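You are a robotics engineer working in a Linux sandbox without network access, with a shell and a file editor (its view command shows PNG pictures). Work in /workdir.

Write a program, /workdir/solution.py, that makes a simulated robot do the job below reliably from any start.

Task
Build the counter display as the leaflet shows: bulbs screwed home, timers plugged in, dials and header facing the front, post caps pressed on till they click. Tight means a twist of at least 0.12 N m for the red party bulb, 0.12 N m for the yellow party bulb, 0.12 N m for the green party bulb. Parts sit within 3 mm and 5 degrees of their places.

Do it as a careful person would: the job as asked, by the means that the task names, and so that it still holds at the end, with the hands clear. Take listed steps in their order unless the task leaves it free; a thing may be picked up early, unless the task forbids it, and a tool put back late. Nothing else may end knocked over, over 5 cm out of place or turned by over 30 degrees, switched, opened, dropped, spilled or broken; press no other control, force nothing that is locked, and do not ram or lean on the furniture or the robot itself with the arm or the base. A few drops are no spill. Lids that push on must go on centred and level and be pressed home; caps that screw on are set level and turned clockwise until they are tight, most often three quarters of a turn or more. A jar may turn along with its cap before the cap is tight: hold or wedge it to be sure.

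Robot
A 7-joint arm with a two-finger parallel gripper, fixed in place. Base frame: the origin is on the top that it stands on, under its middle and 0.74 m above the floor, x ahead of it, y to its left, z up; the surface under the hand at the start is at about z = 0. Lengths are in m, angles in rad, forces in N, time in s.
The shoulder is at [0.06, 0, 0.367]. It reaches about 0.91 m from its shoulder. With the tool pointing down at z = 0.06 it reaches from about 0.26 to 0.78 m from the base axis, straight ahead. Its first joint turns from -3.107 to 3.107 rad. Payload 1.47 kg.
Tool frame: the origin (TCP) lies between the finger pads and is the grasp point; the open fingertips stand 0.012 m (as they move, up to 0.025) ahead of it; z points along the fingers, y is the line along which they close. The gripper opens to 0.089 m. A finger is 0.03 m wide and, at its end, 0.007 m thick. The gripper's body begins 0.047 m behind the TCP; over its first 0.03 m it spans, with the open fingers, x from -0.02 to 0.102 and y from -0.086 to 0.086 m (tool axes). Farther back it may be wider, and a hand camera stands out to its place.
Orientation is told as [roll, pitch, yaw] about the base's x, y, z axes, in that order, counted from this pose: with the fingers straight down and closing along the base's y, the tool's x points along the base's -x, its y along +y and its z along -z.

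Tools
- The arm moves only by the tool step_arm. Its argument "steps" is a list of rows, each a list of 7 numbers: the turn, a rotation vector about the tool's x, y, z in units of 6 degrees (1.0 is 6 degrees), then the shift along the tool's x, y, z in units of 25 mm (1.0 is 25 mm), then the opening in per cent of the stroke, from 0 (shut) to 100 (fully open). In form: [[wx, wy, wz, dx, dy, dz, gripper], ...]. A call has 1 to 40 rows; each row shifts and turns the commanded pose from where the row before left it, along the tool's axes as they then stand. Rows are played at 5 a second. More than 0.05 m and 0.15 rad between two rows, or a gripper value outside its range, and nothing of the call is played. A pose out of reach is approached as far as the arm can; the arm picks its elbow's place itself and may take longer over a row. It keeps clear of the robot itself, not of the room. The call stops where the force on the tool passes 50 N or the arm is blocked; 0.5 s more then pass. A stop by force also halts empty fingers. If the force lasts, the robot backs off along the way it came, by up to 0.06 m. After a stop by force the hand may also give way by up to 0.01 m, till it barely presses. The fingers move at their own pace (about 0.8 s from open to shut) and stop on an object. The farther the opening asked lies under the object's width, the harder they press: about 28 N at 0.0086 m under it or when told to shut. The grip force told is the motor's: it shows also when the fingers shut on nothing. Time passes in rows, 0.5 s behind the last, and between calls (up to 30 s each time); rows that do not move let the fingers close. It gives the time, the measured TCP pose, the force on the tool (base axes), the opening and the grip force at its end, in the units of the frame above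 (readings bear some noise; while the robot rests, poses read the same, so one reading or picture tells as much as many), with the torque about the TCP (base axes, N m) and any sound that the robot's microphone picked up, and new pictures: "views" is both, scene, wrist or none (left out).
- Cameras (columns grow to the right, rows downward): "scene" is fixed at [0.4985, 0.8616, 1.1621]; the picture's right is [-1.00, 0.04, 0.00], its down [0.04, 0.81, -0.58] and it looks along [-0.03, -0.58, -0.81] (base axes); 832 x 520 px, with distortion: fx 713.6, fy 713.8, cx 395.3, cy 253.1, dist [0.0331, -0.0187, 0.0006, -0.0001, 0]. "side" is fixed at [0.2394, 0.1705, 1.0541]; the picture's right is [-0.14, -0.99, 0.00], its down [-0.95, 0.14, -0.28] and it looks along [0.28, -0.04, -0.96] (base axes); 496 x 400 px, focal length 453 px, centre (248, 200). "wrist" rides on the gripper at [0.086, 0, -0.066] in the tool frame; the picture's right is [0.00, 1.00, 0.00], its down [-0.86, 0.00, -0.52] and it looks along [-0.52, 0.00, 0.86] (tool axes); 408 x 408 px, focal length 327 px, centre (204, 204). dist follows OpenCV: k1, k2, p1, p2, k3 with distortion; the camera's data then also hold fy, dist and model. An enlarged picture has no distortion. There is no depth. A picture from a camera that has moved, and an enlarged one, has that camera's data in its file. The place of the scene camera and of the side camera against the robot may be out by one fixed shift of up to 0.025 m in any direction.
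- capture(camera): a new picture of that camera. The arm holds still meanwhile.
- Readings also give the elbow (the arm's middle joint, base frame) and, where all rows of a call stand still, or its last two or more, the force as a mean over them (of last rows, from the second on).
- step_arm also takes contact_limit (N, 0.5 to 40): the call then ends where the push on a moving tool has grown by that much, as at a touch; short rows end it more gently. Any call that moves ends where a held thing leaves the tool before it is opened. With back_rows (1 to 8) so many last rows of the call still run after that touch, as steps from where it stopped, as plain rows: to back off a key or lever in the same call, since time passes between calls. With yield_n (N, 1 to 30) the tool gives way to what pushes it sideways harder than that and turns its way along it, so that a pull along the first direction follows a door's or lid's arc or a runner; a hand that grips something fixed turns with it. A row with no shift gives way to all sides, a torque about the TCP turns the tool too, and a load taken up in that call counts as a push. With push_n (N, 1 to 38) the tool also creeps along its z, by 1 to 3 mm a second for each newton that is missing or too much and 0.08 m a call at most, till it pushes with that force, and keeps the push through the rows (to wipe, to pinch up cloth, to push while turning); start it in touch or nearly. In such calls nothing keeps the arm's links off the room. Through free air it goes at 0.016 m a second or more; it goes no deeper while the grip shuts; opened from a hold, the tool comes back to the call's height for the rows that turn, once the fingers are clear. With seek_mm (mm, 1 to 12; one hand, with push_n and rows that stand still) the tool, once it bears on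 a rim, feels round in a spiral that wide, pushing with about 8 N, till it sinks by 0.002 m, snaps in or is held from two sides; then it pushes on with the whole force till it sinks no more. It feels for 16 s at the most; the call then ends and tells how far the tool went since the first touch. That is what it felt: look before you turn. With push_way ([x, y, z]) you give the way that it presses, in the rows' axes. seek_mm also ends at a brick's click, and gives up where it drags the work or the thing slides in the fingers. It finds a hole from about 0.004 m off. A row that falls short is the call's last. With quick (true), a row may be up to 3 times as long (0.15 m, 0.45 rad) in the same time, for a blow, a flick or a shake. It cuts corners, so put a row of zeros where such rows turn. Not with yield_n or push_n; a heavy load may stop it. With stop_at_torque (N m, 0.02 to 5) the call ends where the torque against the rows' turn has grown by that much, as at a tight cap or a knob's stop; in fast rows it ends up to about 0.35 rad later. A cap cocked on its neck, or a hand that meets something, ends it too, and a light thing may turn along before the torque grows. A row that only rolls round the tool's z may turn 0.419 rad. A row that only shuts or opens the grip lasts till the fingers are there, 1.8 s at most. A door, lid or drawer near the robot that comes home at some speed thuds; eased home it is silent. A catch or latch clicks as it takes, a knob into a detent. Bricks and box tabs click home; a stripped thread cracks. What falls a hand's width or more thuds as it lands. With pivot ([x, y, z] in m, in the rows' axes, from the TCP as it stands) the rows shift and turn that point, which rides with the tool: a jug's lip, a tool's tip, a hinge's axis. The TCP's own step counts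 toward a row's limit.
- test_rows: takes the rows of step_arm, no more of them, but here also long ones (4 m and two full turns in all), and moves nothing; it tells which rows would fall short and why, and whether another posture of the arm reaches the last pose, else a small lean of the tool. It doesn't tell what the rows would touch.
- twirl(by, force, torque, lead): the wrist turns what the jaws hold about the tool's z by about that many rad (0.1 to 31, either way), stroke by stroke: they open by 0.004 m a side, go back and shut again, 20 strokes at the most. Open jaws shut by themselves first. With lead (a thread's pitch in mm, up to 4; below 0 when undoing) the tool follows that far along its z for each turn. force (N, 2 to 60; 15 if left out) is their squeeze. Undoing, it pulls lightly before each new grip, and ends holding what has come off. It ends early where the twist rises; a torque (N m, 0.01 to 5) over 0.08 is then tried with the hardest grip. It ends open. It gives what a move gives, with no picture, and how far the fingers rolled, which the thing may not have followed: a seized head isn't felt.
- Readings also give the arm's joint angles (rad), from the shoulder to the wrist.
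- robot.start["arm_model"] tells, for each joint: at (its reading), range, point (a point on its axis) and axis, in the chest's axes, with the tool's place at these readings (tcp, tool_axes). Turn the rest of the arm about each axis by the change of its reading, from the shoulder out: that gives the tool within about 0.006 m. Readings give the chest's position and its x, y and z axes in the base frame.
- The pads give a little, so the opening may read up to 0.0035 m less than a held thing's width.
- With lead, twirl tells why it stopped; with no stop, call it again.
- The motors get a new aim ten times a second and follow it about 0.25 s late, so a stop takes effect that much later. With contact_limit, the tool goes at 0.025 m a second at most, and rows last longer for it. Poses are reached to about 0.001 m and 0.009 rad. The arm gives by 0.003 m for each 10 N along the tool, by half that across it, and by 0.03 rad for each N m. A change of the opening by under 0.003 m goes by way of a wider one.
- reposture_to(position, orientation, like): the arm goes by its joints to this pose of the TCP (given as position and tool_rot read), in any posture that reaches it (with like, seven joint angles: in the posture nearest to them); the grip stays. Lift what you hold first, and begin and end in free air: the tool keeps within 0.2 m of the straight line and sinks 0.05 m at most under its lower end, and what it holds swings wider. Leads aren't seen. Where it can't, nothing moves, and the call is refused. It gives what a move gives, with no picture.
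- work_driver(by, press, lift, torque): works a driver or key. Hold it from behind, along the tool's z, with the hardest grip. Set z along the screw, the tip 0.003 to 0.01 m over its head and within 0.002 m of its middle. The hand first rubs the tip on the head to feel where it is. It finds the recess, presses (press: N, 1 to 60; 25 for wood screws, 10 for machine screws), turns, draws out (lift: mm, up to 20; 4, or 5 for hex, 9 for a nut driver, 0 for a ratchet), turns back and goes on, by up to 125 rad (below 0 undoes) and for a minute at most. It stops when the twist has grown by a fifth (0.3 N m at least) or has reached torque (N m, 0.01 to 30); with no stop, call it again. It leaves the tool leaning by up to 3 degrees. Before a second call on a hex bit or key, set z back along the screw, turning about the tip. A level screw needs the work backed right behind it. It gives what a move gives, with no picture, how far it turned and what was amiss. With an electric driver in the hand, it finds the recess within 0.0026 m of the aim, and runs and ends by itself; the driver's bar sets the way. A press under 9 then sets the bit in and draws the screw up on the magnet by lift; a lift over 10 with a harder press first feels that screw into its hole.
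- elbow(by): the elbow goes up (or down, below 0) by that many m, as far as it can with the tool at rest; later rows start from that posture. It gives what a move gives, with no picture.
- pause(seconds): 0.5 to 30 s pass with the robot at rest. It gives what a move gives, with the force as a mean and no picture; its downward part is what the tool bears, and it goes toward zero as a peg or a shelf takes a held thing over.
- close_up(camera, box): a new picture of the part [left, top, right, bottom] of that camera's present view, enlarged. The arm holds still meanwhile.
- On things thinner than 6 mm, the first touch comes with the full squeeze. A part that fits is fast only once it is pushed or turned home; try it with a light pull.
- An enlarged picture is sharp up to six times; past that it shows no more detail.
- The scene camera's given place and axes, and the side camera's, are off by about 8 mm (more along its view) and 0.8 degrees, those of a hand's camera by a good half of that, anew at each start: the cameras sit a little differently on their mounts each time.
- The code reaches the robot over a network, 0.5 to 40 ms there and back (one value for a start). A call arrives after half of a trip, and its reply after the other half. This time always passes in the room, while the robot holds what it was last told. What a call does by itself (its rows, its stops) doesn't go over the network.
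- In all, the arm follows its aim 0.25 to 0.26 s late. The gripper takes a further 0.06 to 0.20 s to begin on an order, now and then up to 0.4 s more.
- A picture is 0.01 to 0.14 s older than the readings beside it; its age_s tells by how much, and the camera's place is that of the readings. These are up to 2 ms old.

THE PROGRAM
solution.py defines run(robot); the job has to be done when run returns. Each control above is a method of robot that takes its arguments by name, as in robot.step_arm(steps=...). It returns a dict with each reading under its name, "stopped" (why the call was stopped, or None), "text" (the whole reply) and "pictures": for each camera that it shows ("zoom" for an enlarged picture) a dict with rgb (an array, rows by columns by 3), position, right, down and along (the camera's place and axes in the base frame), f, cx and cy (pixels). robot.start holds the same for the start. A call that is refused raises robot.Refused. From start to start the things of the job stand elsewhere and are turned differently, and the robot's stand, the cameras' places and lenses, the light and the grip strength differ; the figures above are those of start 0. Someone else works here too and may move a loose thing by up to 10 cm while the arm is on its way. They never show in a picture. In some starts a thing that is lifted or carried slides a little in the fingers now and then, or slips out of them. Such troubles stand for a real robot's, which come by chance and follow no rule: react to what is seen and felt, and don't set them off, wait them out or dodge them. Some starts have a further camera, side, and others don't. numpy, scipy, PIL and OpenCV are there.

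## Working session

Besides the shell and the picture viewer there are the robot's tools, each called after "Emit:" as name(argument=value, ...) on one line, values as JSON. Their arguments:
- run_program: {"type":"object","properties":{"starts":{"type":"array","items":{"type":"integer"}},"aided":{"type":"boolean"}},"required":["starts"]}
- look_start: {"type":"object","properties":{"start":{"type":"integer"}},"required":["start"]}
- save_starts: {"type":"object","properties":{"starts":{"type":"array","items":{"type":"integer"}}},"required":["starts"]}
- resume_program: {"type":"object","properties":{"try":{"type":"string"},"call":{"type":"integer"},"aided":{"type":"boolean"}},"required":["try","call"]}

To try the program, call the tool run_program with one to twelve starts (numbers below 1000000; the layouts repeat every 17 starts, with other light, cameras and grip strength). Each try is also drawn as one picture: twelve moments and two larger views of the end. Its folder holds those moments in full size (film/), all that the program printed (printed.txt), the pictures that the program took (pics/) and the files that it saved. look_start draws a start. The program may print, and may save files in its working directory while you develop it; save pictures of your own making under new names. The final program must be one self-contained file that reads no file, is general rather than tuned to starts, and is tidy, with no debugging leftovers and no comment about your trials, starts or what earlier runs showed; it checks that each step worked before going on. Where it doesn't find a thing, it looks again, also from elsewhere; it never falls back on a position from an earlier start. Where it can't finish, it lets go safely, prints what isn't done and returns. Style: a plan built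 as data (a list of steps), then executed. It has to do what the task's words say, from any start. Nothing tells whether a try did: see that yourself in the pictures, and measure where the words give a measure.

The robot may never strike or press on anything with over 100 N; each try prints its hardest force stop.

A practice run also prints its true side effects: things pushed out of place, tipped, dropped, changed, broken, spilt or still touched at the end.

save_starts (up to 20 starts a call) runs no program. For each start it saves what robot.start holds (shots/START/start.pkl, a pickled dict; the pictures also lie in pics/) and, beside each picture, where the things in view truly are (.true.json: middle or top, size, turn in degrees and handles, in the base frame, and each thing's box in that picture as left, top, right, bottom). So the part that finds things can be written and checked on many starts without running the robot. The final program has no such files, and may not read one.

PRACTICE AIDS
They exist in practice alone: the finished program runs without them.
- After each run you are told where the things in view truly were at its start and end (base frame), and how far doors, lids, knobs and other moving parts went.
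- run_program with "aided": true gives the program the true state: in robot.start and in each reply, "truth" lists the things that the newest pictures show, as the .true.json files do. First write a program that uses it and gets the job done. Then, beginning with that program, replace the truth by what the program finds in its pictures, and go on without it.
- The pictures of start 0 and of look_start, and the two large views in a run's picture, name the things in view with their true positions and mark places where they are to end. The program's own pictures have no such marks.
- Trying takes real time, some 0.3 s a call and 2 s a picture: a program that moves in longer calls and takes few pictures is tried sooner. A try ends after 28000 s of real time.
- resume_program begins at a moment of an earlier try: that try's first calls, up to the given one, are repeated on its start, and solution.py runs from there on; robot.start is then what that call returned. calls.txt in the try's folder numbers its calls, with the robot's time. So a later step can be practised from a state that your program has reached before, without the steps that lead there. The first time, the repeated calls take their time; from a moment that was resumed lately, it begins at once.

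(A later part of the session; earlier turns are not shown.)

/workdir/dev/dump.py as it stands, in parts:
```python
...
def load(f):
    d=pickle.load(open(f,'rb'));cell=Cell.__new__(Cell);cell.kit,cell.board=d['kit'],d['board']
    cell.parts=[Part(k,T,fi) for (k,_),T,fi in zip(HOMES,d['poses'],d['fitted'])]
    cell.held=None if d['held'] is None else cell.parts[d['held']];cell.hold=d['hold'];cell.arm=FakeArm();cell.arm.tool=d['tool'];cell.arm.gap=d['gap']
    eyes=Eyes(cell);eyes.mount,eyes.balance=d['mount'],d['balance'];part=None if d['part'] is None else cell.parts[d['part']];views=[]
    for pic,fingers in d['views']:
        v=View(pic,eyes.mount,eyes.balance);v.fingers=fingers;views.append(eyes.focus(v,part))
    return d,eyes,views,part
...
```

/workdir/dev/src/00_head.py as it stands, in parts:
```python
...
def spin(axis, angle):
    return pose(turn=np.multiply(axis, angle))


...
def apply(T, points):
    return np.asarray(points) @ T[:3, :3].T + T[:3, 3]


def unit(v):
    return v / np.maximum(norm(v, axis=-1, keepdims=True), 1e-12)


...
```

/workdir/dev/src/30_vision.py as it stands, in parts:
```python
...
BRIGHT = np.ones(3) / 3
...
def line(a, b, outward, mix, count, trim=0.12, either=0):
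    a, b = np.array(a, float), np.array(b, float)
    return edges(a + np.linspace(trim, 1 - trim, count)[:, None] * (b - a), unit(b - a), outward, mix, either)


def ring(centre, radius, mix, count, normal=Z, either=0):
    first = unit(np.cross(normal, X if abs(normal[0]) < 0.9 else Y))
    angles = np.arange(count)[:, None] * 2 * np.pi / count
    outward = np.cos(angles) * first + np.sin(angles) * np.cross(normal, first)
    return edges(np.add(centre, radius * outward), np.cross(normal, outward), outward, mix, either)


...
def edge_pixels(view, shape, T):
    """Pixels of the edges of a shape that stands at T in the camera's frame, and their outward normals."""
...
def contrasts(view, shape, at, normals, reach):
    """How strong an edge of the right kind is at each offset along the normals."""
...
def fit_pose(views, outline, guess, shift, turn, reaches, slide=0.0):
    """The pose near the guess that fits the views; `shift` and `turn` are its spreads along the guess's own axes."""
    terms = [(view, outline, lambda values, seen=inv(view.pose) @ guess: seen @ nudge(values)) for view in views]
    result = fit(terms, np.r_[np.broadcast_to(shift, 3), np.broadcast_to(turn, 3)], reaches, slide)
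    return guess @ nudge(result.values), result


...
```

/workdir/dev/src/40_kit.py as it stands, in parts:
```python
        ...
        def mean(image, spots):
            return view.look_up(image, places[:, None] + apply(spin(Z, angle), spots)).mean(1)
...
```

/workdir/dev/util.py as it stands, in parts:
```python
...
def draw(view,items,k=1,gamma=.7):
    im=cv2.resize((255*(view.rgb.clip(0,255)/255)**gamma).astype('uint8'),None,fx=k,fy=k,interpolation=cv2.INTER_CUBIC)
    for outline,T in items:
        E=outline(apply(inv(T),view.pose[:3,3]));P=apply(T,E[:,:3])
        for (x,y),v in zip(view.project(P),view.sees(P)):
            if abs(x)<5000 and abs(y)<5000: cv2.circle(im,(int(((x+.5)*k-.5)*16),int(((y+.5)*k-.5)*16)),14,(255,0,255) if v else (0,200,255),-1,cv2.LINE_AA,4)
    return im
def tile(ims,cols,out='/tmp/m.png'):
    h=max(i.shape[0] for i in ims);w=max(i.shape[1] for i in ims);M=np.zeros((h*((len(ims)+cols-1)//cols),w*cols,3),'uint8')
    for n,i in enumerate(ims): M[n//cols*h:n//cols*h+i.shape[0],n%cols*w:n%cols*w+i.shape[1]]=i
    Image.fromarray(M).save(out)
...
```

View /workdir/shots/14/pics/000_scene.png

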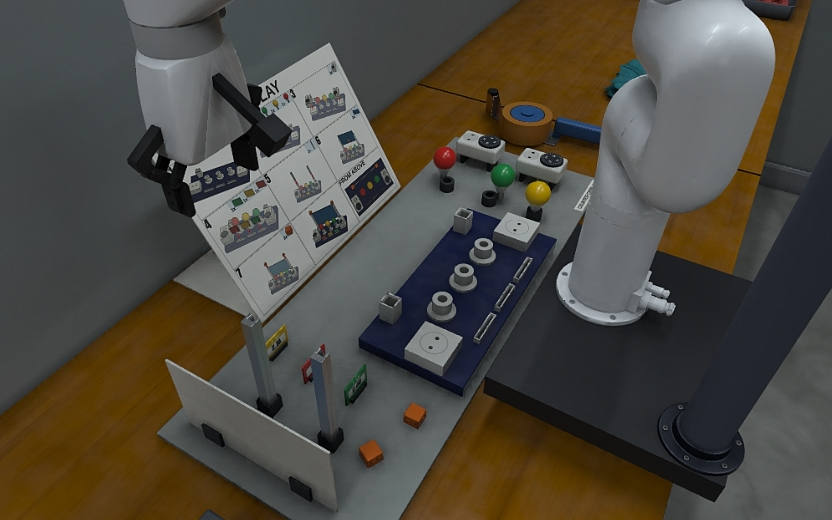

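```bash
cd /workdir && head -12 runs/019_start14/printed.txt | cut -c1-200; grep -h '~moved\|~slide\|thud' runs/01[0-9]_*/printed.txt | cut -c1-190 | head -40; sed -n 20,36p runs/019_start14/calls.txt | cut -c1-230; ls runs/019_start14 runs/019_start14/pics | head -50 | tr '\n' ' '
```

```text
 align 6 sup 0.96 n 820 kit [256.4  20.9] -90.03 mount [-2.6  2.7  8.8] [-6.   1.1 -8.5]
 align 6 sup 0.96 n 820 kit [256.4  20.9] -90.03 mount [-2.6  2.7  8.8] [-6.   1.1 -8.5]
 spot 5 red party bulb True err [ 0.1  1.9 -3.9] yaw - tilt 0.0/0 sup 1.00 n 48 cpu 0.4
 spot 5 yellow party bulb True err [ 0.2 -1.7 -5.7] yaw - tilt 0.0/0 sup 1.00 n 48 cpu 0.2
 spot 5 green party bulb True err [ 0.9 -0.1 -6.8] yaw - tilt 0.0/0 sup 1.00 n 48 cpu 0.4
 spot 5 dial timer True err [-0.4 -0.1 -1.6] yaw 0 tilt 0.6/0 sup 0.88 n 88 cpu 0.2
 spot 5 dial timer True err [-0.5  0.5 -1.2] yaw 0 tilt 0.6/0 sup 0.91 n 92 cpu 0.2
 spot 13 red price ticket True err [-4.8  2.6  0. ] yaw 1 tilt 4.6/0 sup 0.94 n 45 cpu 0.2
 spot 13 yellow price ticket True err [-1.6  1.2 -0. ] yaw -1 tilt 0.3/0 sup 1.00 n 48 cpu 0.2
 spot 13 green price ticket True err [-5.7 -0.5  0. ] yaw -1 tilt 2.7/0 sup 0.90 n 43 cpu 0.3
 spot 13 grooved post True err [-1.5  0.6 -0.5] yaw 0 tilt 0.2/0 sup 0.88 n 92 cpu 0.5
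 spot 13 grooved post True err [-1.4  0.7 -0.5] yaw 0 tilt 0.1/0 sup 0.98 n 102 cpu 0.5
  ~heard 34 step_arm thud
  ~moved 34 step_arm t=104 yellow party bulb [199.  92. 229.] -> [224. 107.  26.] yaw -135.0 -138.0 tilt 73 tcp [199.  91. 248.]
  ~moved 36 step_arm t=105 yellow party bulb [224. 107.  26.] -> [192. 126.  26.] yaw -138.0 -172.0 tilt 73 tcp [199.  91. 298.]
  ~slide 186 step_arm post cap [ 1.1 -0.  50.3] tilt 0
  ~moved 186 step_arm t=362 post cap [-240.  -44.   18.] -> [-239.  -44.   68.] yaw -135.0 -135.0 tilt 0 tcp [-239.  -45.   88.]
  ~slide 187 reposture_to post cap [-180.  -189.6  243.1] tilt 0
  ~moved 187 reposture_to t=365 post cap [-239.  -44.   68.] -> [-119.   65.  311.] yaw -135.0 135.0 tilt 0 tcp [-120.   66.  331.]
  ~slide 188 reposture_to post cap [ -0.3   0.5 -59.3] tilt 0
  ~moved 188 reposture_to t=366 post cap [-119.   65.  311.] -> [-120.   66.  252.] yaw 135.0 135.0 tilt 0 tcp [-120.   67.  271.]
  ~slide 190 step_arm post cap [ -1.4   1.  -26.7] tilt 0
  ~moved 190 step_arm t=367 post cap [-120.   66.  252.] -> [-119.   65.  225.] yaw 135.0 135.0 tilt 0 tcp [-120.   66.  244.]
  ~slide 191 step_arm post cap [ 1.7 -2.  -1.7] tilt 0
  ~slide 192 step_arm post cap [ -1.7  -0.7 -13.3] tilt 0
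  ~moved 192 step_arm t=370 post cap [-120.   65.  225.] -> [-121.   66.  212.] yaw 135.0 135.0 tilt 1 tcp [-121.   66.  232.]
  ~moved 32 step_arm t=114 green party bulb [72.  5. 97.] -> [72.  5. 91.] yaw -120.0 -119.0 tilt 0 tcp [ 71.   3. 116.]
  ~heard 96 step_arm thud
  ~moved 96 step_arm t=202 green price ticket [-260.    4.  260.] -> [-259.    9.   11.] yaw 107.0 77.0 tilt 90 tcp [-238.   -3.  278.]
  ~slide 139 reposture_to header board [ 4.2 -0.7  2.1] tilt 3
  ~moved 145 step_arm t=268 header board [ -3.  66. 270.] -> [ 14.  62. 167.] yaw -90.0 -87.0 tilt 73 tcp [-75.  66. 330.]
  ~moved 146 step_arm t=269 header board [ 14.  62. 167.] -> [-1.  6. 89.] yaw -87.0 0.0 tilt 60 tcp [-101.   65.  374.]
  ~moved 146 step_arm t=269 red price ticket [-72. -66.  53.] -> [-73. -68.  53.] yaw -90.0 -90.0 tilt 7 tcp [-101.   65.  374.]
  ~slide 154 step_arm post cap [-0.1  1.3 48.7] tilt 0
  ~moved 154 step_arm t=278 post cap [-240.  -44.   19.] -> [-240.  -45.   68.] yaw -90.0 -90.0 tilt 1 tcp [-241.  -45.   87.]
  ~slide 155 reposture_to post cap [ 120.6 -112.2  244.6] tilt 0
  ~moved 155 reposture_to t=280 post cap [-240.  -45.   68.] -> [-119.   66.  312.] yaw -90.0 -90.0 tilt 1 tcp [-120.   66.  331.]
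  ~slide 156 reposture_to post cap [  0.6   0.5 -60.2] tilt 0
  ~moved 156 reposture_to t=281 post cap [-119.   66.  312.] -> [-119.   66.  252.] yaw -90.0 -90.0 tilt 1 tcp [-119.   66.  271.]
  ~slide 158 step_arm post cap [ -0.9   0.1 -26.6] tilt 0
  ~moved 158 step_arm t=282 post cap [-119.   66.  252.] -> [-119.   66.  225.] yaw -90.0 -90.0 tilt 1 tcp [-120.   66.  244.]
  ~slide 159 step_arm post cap [-2.6  1.   1.9] tilt 0
  ~slide 160 step_arm post cap [  0.2  -2.1 -14.9] tilt 0
  ~moved 160 step_arm t=286 post cap [-120.   66.  226.] -> [-121.   66.  212.] yaw -90.0 -90.0 tilt 1 tcp [-122.   66.  231.]
  ~heard 62 step_arm thud
  ~moved 62 step_arm t=262 dial timer [193. 187. 249.] -> [145. 198.  38.] yaw -101.0 170.0 tilt 174 tcp [186. 196. 267.]
  ~moved 64 step_arm t=263 dial timer [145. 198.  38.] -> [147. 196.  37.] yaw 170.0 169.0 tilt 180 tcp [183. 196. 317.]
  ~moved 123 step_arm t=339 green price ticket [-243.   44.   75.] -> [-243.   44.   27.] yaw -90.0 -90.0 tilt 0 tcp [-243.   44.  100.]
  ~moved 134 step_arm t=351 green price ticket [-243.   44.   76.] -> [-245.   42.   27.] yaw -90.0 -90.0 tilt 10 tcp [-243.   44.   99.]
  ~slide 196 step_arm green price ticket [21.  -0.7 43.5] tilt 11
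  ~moved 196 step_arm t=440 post cap [-239.  -45.   19.] -> [-239.  -47.   67.] yaw -89.0 -89.0 tilt 1 tcp [-239.  -36.   92.]
  ~slide 197 reposture_to green price ticket [-67.1  28.3 373.1] tilt 11
20 63.4 s test_rows
21 66.7 s reposture_to
22 66.8 s capture
23 70.2 s step_arm
24 71.8 s step_arm
25 73.5 s step_arm
26 77.4 s step_arm
27 79.3 s reposture_to
28 79.4 s capture
29 80.2 s close_up
30 84.2 s reposture_to
31 84.3 s capture
32 85.1 s close_up
33 88.9 s reposture_to
34 89.0 s capture
35 89.8 s close_up
36 94.4 s reposture_to
runs/019_start14: calls.txt d0005_spot0.pkl d0005_spot1.pkl d0005_spot2.pkl d0005_spot3.pkl d0005_spot4.pkl d0013_spot10.pkl d0013_spot11.pkl d0013_spot12.pkl d0013_spot5.pkl d0013_spot6.pkl d0013_spot7.pkl d0013_spot8.pkl d0013_spot9.pkl d0018_spot1.pkl d0022_spot1.pkl d0028_hold1.pkl d0031_hold1.pkl d0034_hold1.pkl d0045_spot1.pkl d0049_spot1.pkl d0053_spot1.pkl d0059_hold1.pkl d0062_hold1.pkl film film.png pics printed.txt solution.py  runs/019_start14/pics: 000_scene.json 000_scene.png 000_side.json 000_side.png 000_wrist.json 000_wrist.png 001_scene.json 001_scene.png 004_wrist.json 004_wrist.png 007_wrist.json 007_wrist.png 010_wrist.json 010_wrist.png 013_wrist.json 013_wrist.png 016_wrist.json 016_wrist.png 
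```

```bash
cd /workdir && cat > /tmp/a.py <<'E'
import sys; sys.path.insert(0,'/workdir/dev')
from dump import *
ims=[]
for f in ['runs/019_start14/d0028_hold1.pkl','runs/019_start14/d0031_hold1.pkl','runs/019_start14/d0062_hold1.pkl',glob.glob('runs/019_start2/*hold*')[0]]:
    d,e,vs,p=load(f); ims.append(draw(vs[0],[],k=1,gamma=.8)); ims.append(draw(vs[1],[(p.kind.outline,d['tool']@d['hold'])],k=1,gamma=.8))
tile(ims,4)
E
python3 /tmp/a.py
```

```text
(no output)
```

View /tmp/m.png

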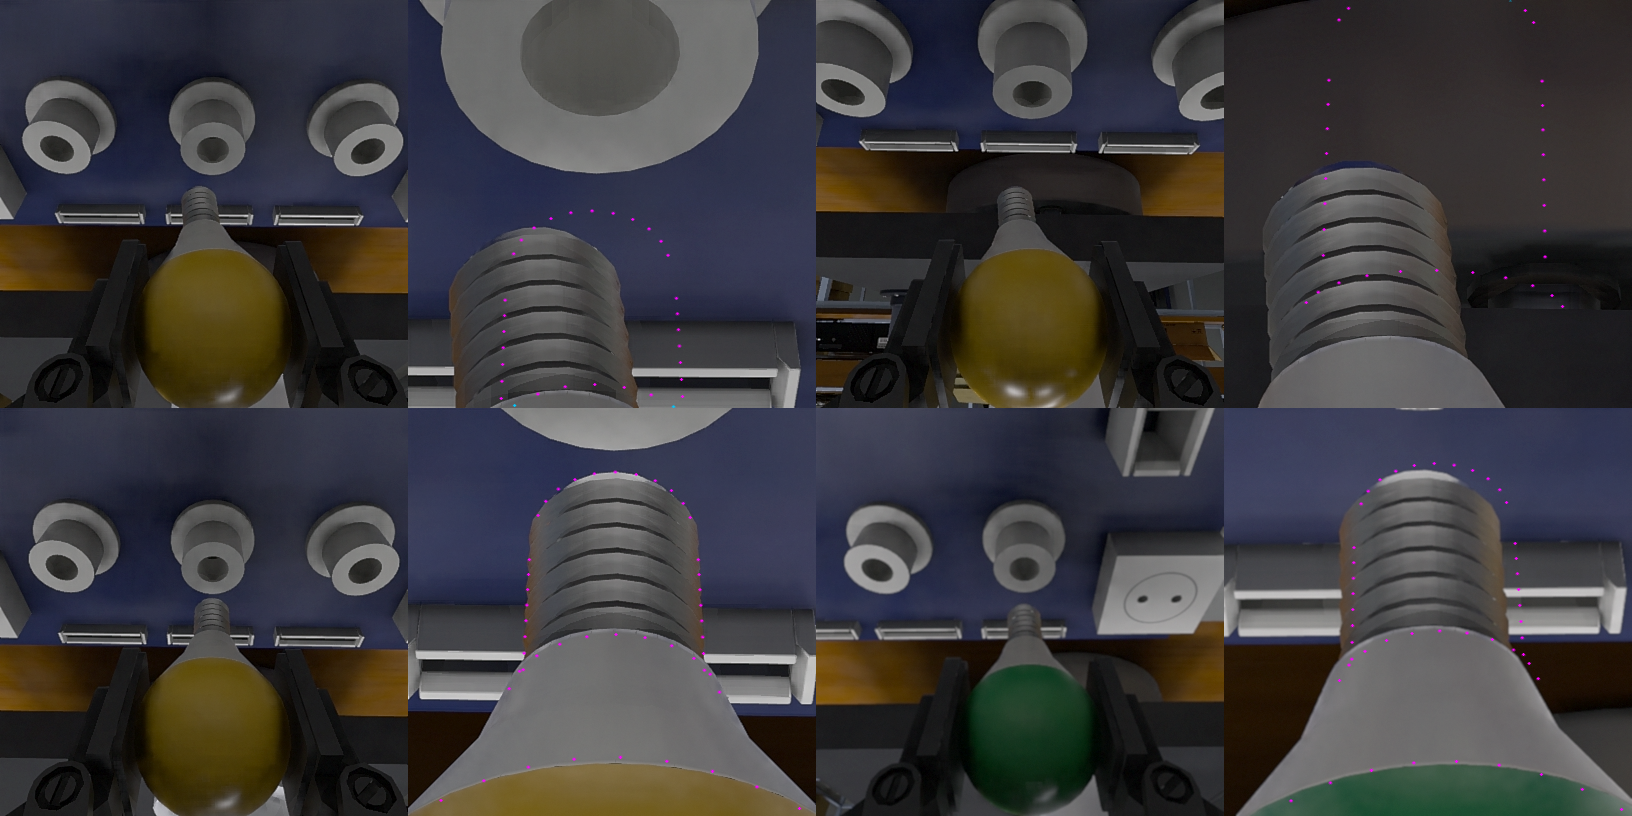

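```bash
cd /workdir && for r in 016_start9 017_start7 017_start2 017_start3; do echo "# $r"; grep -A9 '== slot in\|== slide in' runs/$r/printed.txt | grep 'touch\|sunk\|==\|confirm' | cut -c1-150 | sed 's/  */ /g' | head -22; tail -1 runs/$r/printed.txt | sed 's/  */ /g'; done; sed -n '/== screw in the red/,+8p' runs/017_start14/printed.txt | cut -c1-200
```

```text
# 016_start9
== slot in the red ticket call 69 t=150
 touch 84 foot [-74.6 -65.7 47.8] goal [-75.3 -66. 46.2] F [-0.1 0.4 0.7]
 touch 90 foot [-246.2 114.7 9. ] goal [-245.4 115.4 -1. ] F [-0.1 -0.1 0.4]
 touch 106 foot [-71.4 -66.7 46.5] goal [-64.3 -66. 46.2] F [ 1.3 -0.7 0.3]
 sunk 109 9.1 of 9.2
== slot in the yellow ticket call 113 t=233
 touch 131 foot [ -1.4 -65.8 46.2] goal [ -7.7 -66. 46.2] F [ 0.3 -0.4 -0.2]
 sunk 134 9.5 of 9.2
 confirm 138 True views 1 0.50 err [-0.3 -1.9 -0.5] yaw -1 tilt 1.3/0 true off [ 0.4 0.5 -0. ] sup 0.91 n 31
== slot in the green ticket call 138 t=275
 touch 153 foot [ 71. -66.1 45.9] goal [ 64.3 -66. 46.2] F [ 0. 0.2 -0.1]
 sunk 156 9.2 of 9.2
 confirm 160 True views 1 0.83 err [-0. -2.1 -1.7] yaw -1 tilt 1.9/0 true off [ 0.3 0.3 -0. ] sup 1.00 n 34
== stand up the left post call 160 t=319
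== slide in the header call 203 t=395
 touch 219 foot [ -4. 66. 215.4] goal [ -7.5 66. 215.4] F [-0.8 -1.2 0.4]
 sunk 223 141.4 of 142.0
 confirm 228 True views 1 0.76 err [0. 1.2 1.7] yaw 0 tilt 0.6/0 true off [-0. 0.4 -0. ] sup 0.98 n 53
== press on the left cap call 228 t=448
 NOT DONE [] real 584 pics 45
# 017_start7
== slot in the red ticket call 140 t=503
 touch 154 foot [-72. -67.1 46.7] goal [-64.3 -66. 46.2] F [ 0.9 -0.2 0.3]
 touch 155 foot [-72.9 -66.2 42.2] goal [-73.5 -66. 40.2] F [-1.6 -0.1 1.1]
 sunk 157 9.4 of 9.2
 confirm 161 True views 1 0.16 err [-0.1 -0.1 0.4] yaw 1 tilt 0.4/0 true off [-0. 0.1 -0. ] sup 1.00 n 28
== slot in the yellow ticket call 161 t=542
 touch 178 foot [ -3.6 -66.3 46.4] goal [ 7.7 -66. 46.2] F [-0.3 0. 0.1]
 touch 179 foot [ -4.3 -66.4 42.3] goal [ -5. -66. 40.2] F [ 0.7 -0.3 0.4]
 touch 180 foot [ -4.2 -66.4 42.3] goal [ -5. -66. 38.] F [0.2 0.2 0.2]
 sunk 183 2.2 of 9.2
 confirm 191 False views 3 9.00 err [-1.3 0.6 3. ] yaw 0 tilt 4.2/11 true off [-1. -0.8 4. ] sup 0.24 n 27
== slot in the green ticket call 301 t=777
 touch 317 foot [ 71.8 -65.9 46.2] goal [ 79.7 -66. 46.2] F [-2.3 0.8 -0.1]
 sunk 320 9.0 of 9.2
 confirm 324 True views 1 0.14 err [-0.2 0.7 0.3] yaw -1 tilt 0.6/0 true off [ 0. -0.4 -0. ] sup 0.95 n 36
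== stand up the left post call 324 t=822
== slide in the header call 368 t=903
 touch 381 foot [ 4. 65.8 215.4] goal [ 7.5 66. 215.4] F [ 0.8 1.3 -0.6]
 sunk 385 141.6 of 142.0
 confirm 389 True views 1 0.82 err [-0.1 1.4 2.4] yaw 0 tilt 0.7/0 true off [ 0.4 -0.8 -0. ] sup 0.98 n 57
== press on the left cap call 389 t=950
 NOT DONE ['slot in the yellow ticket', 'press on the right cap'] real 1361 pics 105
# 017_start2
== slot in the red ticket call 184 t=533
== slot in the yellow ticket call 200 t=608
== slot in the green ticket call 224 t=608
== slide in the header call 252 t=974
 NOT DONE ['screw in the green bulb', 'plug in the left timer', 'plug in the right timer', 'slot in the red ticket', 'slot in the yellow ticket', 'slot in the green ticket', 'stand up the left post', 'stand up the right post', 'slide in the header', 'press on the left cap', 'press on the right cap'] real 4281 pics 25
# 017_start3
ValueError: need at least one array to concatenate
== screw in the red bulb call 13 t=44
 choose 15 lean 15 roll 0
  ~heard 17 reposture_to thud
  ~moved 17 reposture_to t=63 red party bulb [262. 176.  48.] -> [121. 204.  26.] yaw 42.0 -152.0 tilt 73 tcp [253. 192. 123.]
 spot 18 red party bulb False err [145.3 -26.1  18.2] yaw - tilt 0.0/73 sup 0.00 n 0 cpu 0.3
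  ~moved 19 step_arm t=66 red party bulb [117. 204.  26.] -> [ 81. 213.  25.] yaw -126.0 -92.0 tilt 72 tcp [254. 192. 123.]
 spot 21 red party bulb False err [181.3 -35.   19.2] yaw - tilt 0.0/72 sup 0.02 n 1 cpu 0.2
 spot 23 red party bulb False err [181.3 -35.   19.2] yaw - tilt 0.0/72 sup 0.00 n 0 cpu 0.2
 spot 25 red party bulb False err [181.3 -35.   19.2] yaw - tilt 0.0/72 sup 0.06 n 4 cpu 0.3
```

```bash
cd /workdir && cat > /tmp/a.py <<'E'
import sys; sys.path.insert(0,'/workdir/dev')
from dump import *
d,e,vs,p=load('runs/019_start14/d0062_hold1.pkl')
T=d['tool']@d['hold']
def prof(pts):
    def o(eye):
        across = unit(np.cross(Z, eye))
        return np.vstack([ring(z*Z,r,BRIGHT,60) for z,r in pts])
    return o
ims=[draw(vs[1],[(prof(q),T)],k=1.3,gamma=.8) for q in ([(.023,.008),(.034,.0115)],[(.023,.008),(.037,.012)],[(.0005,.004),(.004,.0068),(.04,.015)])]
tile(ims,3)
E
python3 /tmp/a.py
```

```text
(no output)
```

View /tmp/m.png

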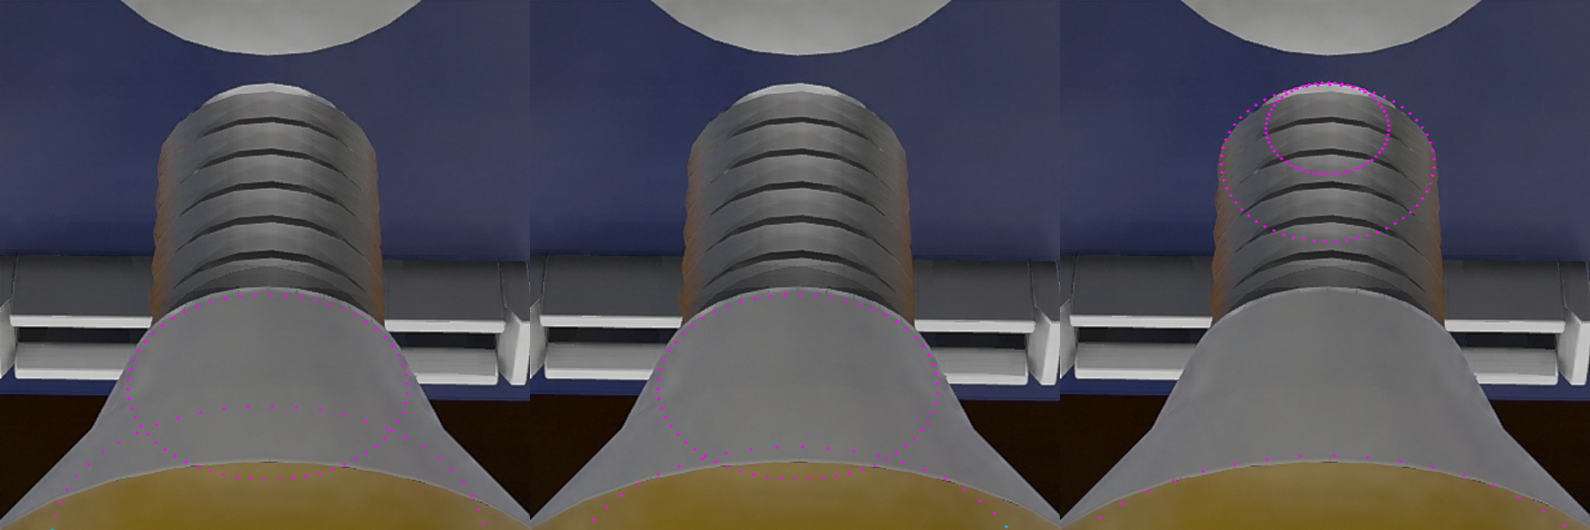

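```bash
cd /workdir && cat > /tmp/a.py <<'E'
import sys; sys.path.insert(0,'/workdir/dev')
from dump import *
from scipy.optimize import minimize
def cone_outline(foot, head, eye, mix, count, either=0):
    (z0, r0), (z1, r1) = foot, head
    slope = (r1 - r0) / (z1 - z0)
    share = np.clip((r0 + slope * (eye[2] - z0)) / max(norm(eye[:2]), 1e-6), -1, 1)
    sides = [apply(spin(Z, np.arctan2(eye[1], eye[0]) + way * np.arccos(share)), X) for way in (-1, 1)]
    return np.vstack([line(r0 * side + z0 * Z, r1 * side + z1 * Z, side - slope * Z, mix, count, either=either)
                      for side in sides])[:2 * count * (abs(share) < 1)]
S=[]
for f in ['runs/019_start14/d0062_hold1.pkl']+glob.glob('runs/019_start2/*hold*')+glob.glob('runs/016_start9/*hold[012].pkl'):
    d,e,vs,p=load(f)
    T,r=fit_pose(vs,p.kind.outline,d['tool']@d['hold'],.002,.05,(.002,.0012,.0007,.0004))
    S.append((vs,T));print(f,r.support)
def score(a,b,q):
    s=0
    for vs,T in S:
        v=vs[1];Tc=inv(v.pose)@T;E=cone_outline(a,b,inv(Tc)[:3,3],BRIGHT,8)[q]
        at,n=edge_pixels(v,E,Tc);o,c=contrasts(v,E,at,n,2);s+=np.abs(c[:,len(o)//2]).mean()
    return s
res=[(score((.023,r0),(.029,r1),slice(None)),r0,r1) for r0 in np.arange(.007,.009,.0001) for r1 in np.arange(.008,.0115,.0001)];print(np.array(sorted(res)[-3:])*1000)
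res=[(score((.031,r0),(.038,r1),slice(None)),r0,r1) for r0 in np.arange(.009,.0125,.0001) for r1 in np.arange(.012,.017,.0001)];print(np.array(sorted(res)[-3:])*1000)
E
python3 /tmp/a.py
```

```text
runs/019_start14/d0062_hold1.pkl 0.6693548387096774
runs/019_start2/d0028_hold2.pkl 0.584
[[594.8    8.3   10.2 ]
 [595.77   8.4   10.2 ]
 [615.55   8.3   10.3 ]]Traceback (most recent call last):
  File "/tmp/a.py", line 23, in <module>
    res=[(score((.031,r0),(.038,r1),slice(None)),r0,r1) for r0 in np.arange(.009,.0125,.0001) for r1 in np.arange(.012,.017,.0001)];print(np.array(sorted(res)[-3:])*1000)
          ~~~~~^^^^^^^^^^^^^^^^^^^^^^^^^^^^^^^^^
  File "/tmp/a.py", line 20, in score
    at,n=edge_pixels(v,E,Tc);o,c=contrasts(v,E,at,n,2);s+=np.abs(c[:,len(o)//2]).mean()
                                 ~~~~~~~~~^^^^^^^^^^^^
  File "/workdir/solution.py", line 480, in contrasts
    colours = view.colours(spots).mean(2)
              ~~~~~~~~~~~~^^^^^^^
  File "/workdir/solution.py", line 373, in colours
    flat = pixels.reshape(len(pixels), -1, 2).astype(np.float32)
           ~~~~~~~~~~~~~~^^^^^^^^^^^^^^^^^^^^
ValueError: cannot reshape array of size 0 into shape (0,newaxis,2)
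```

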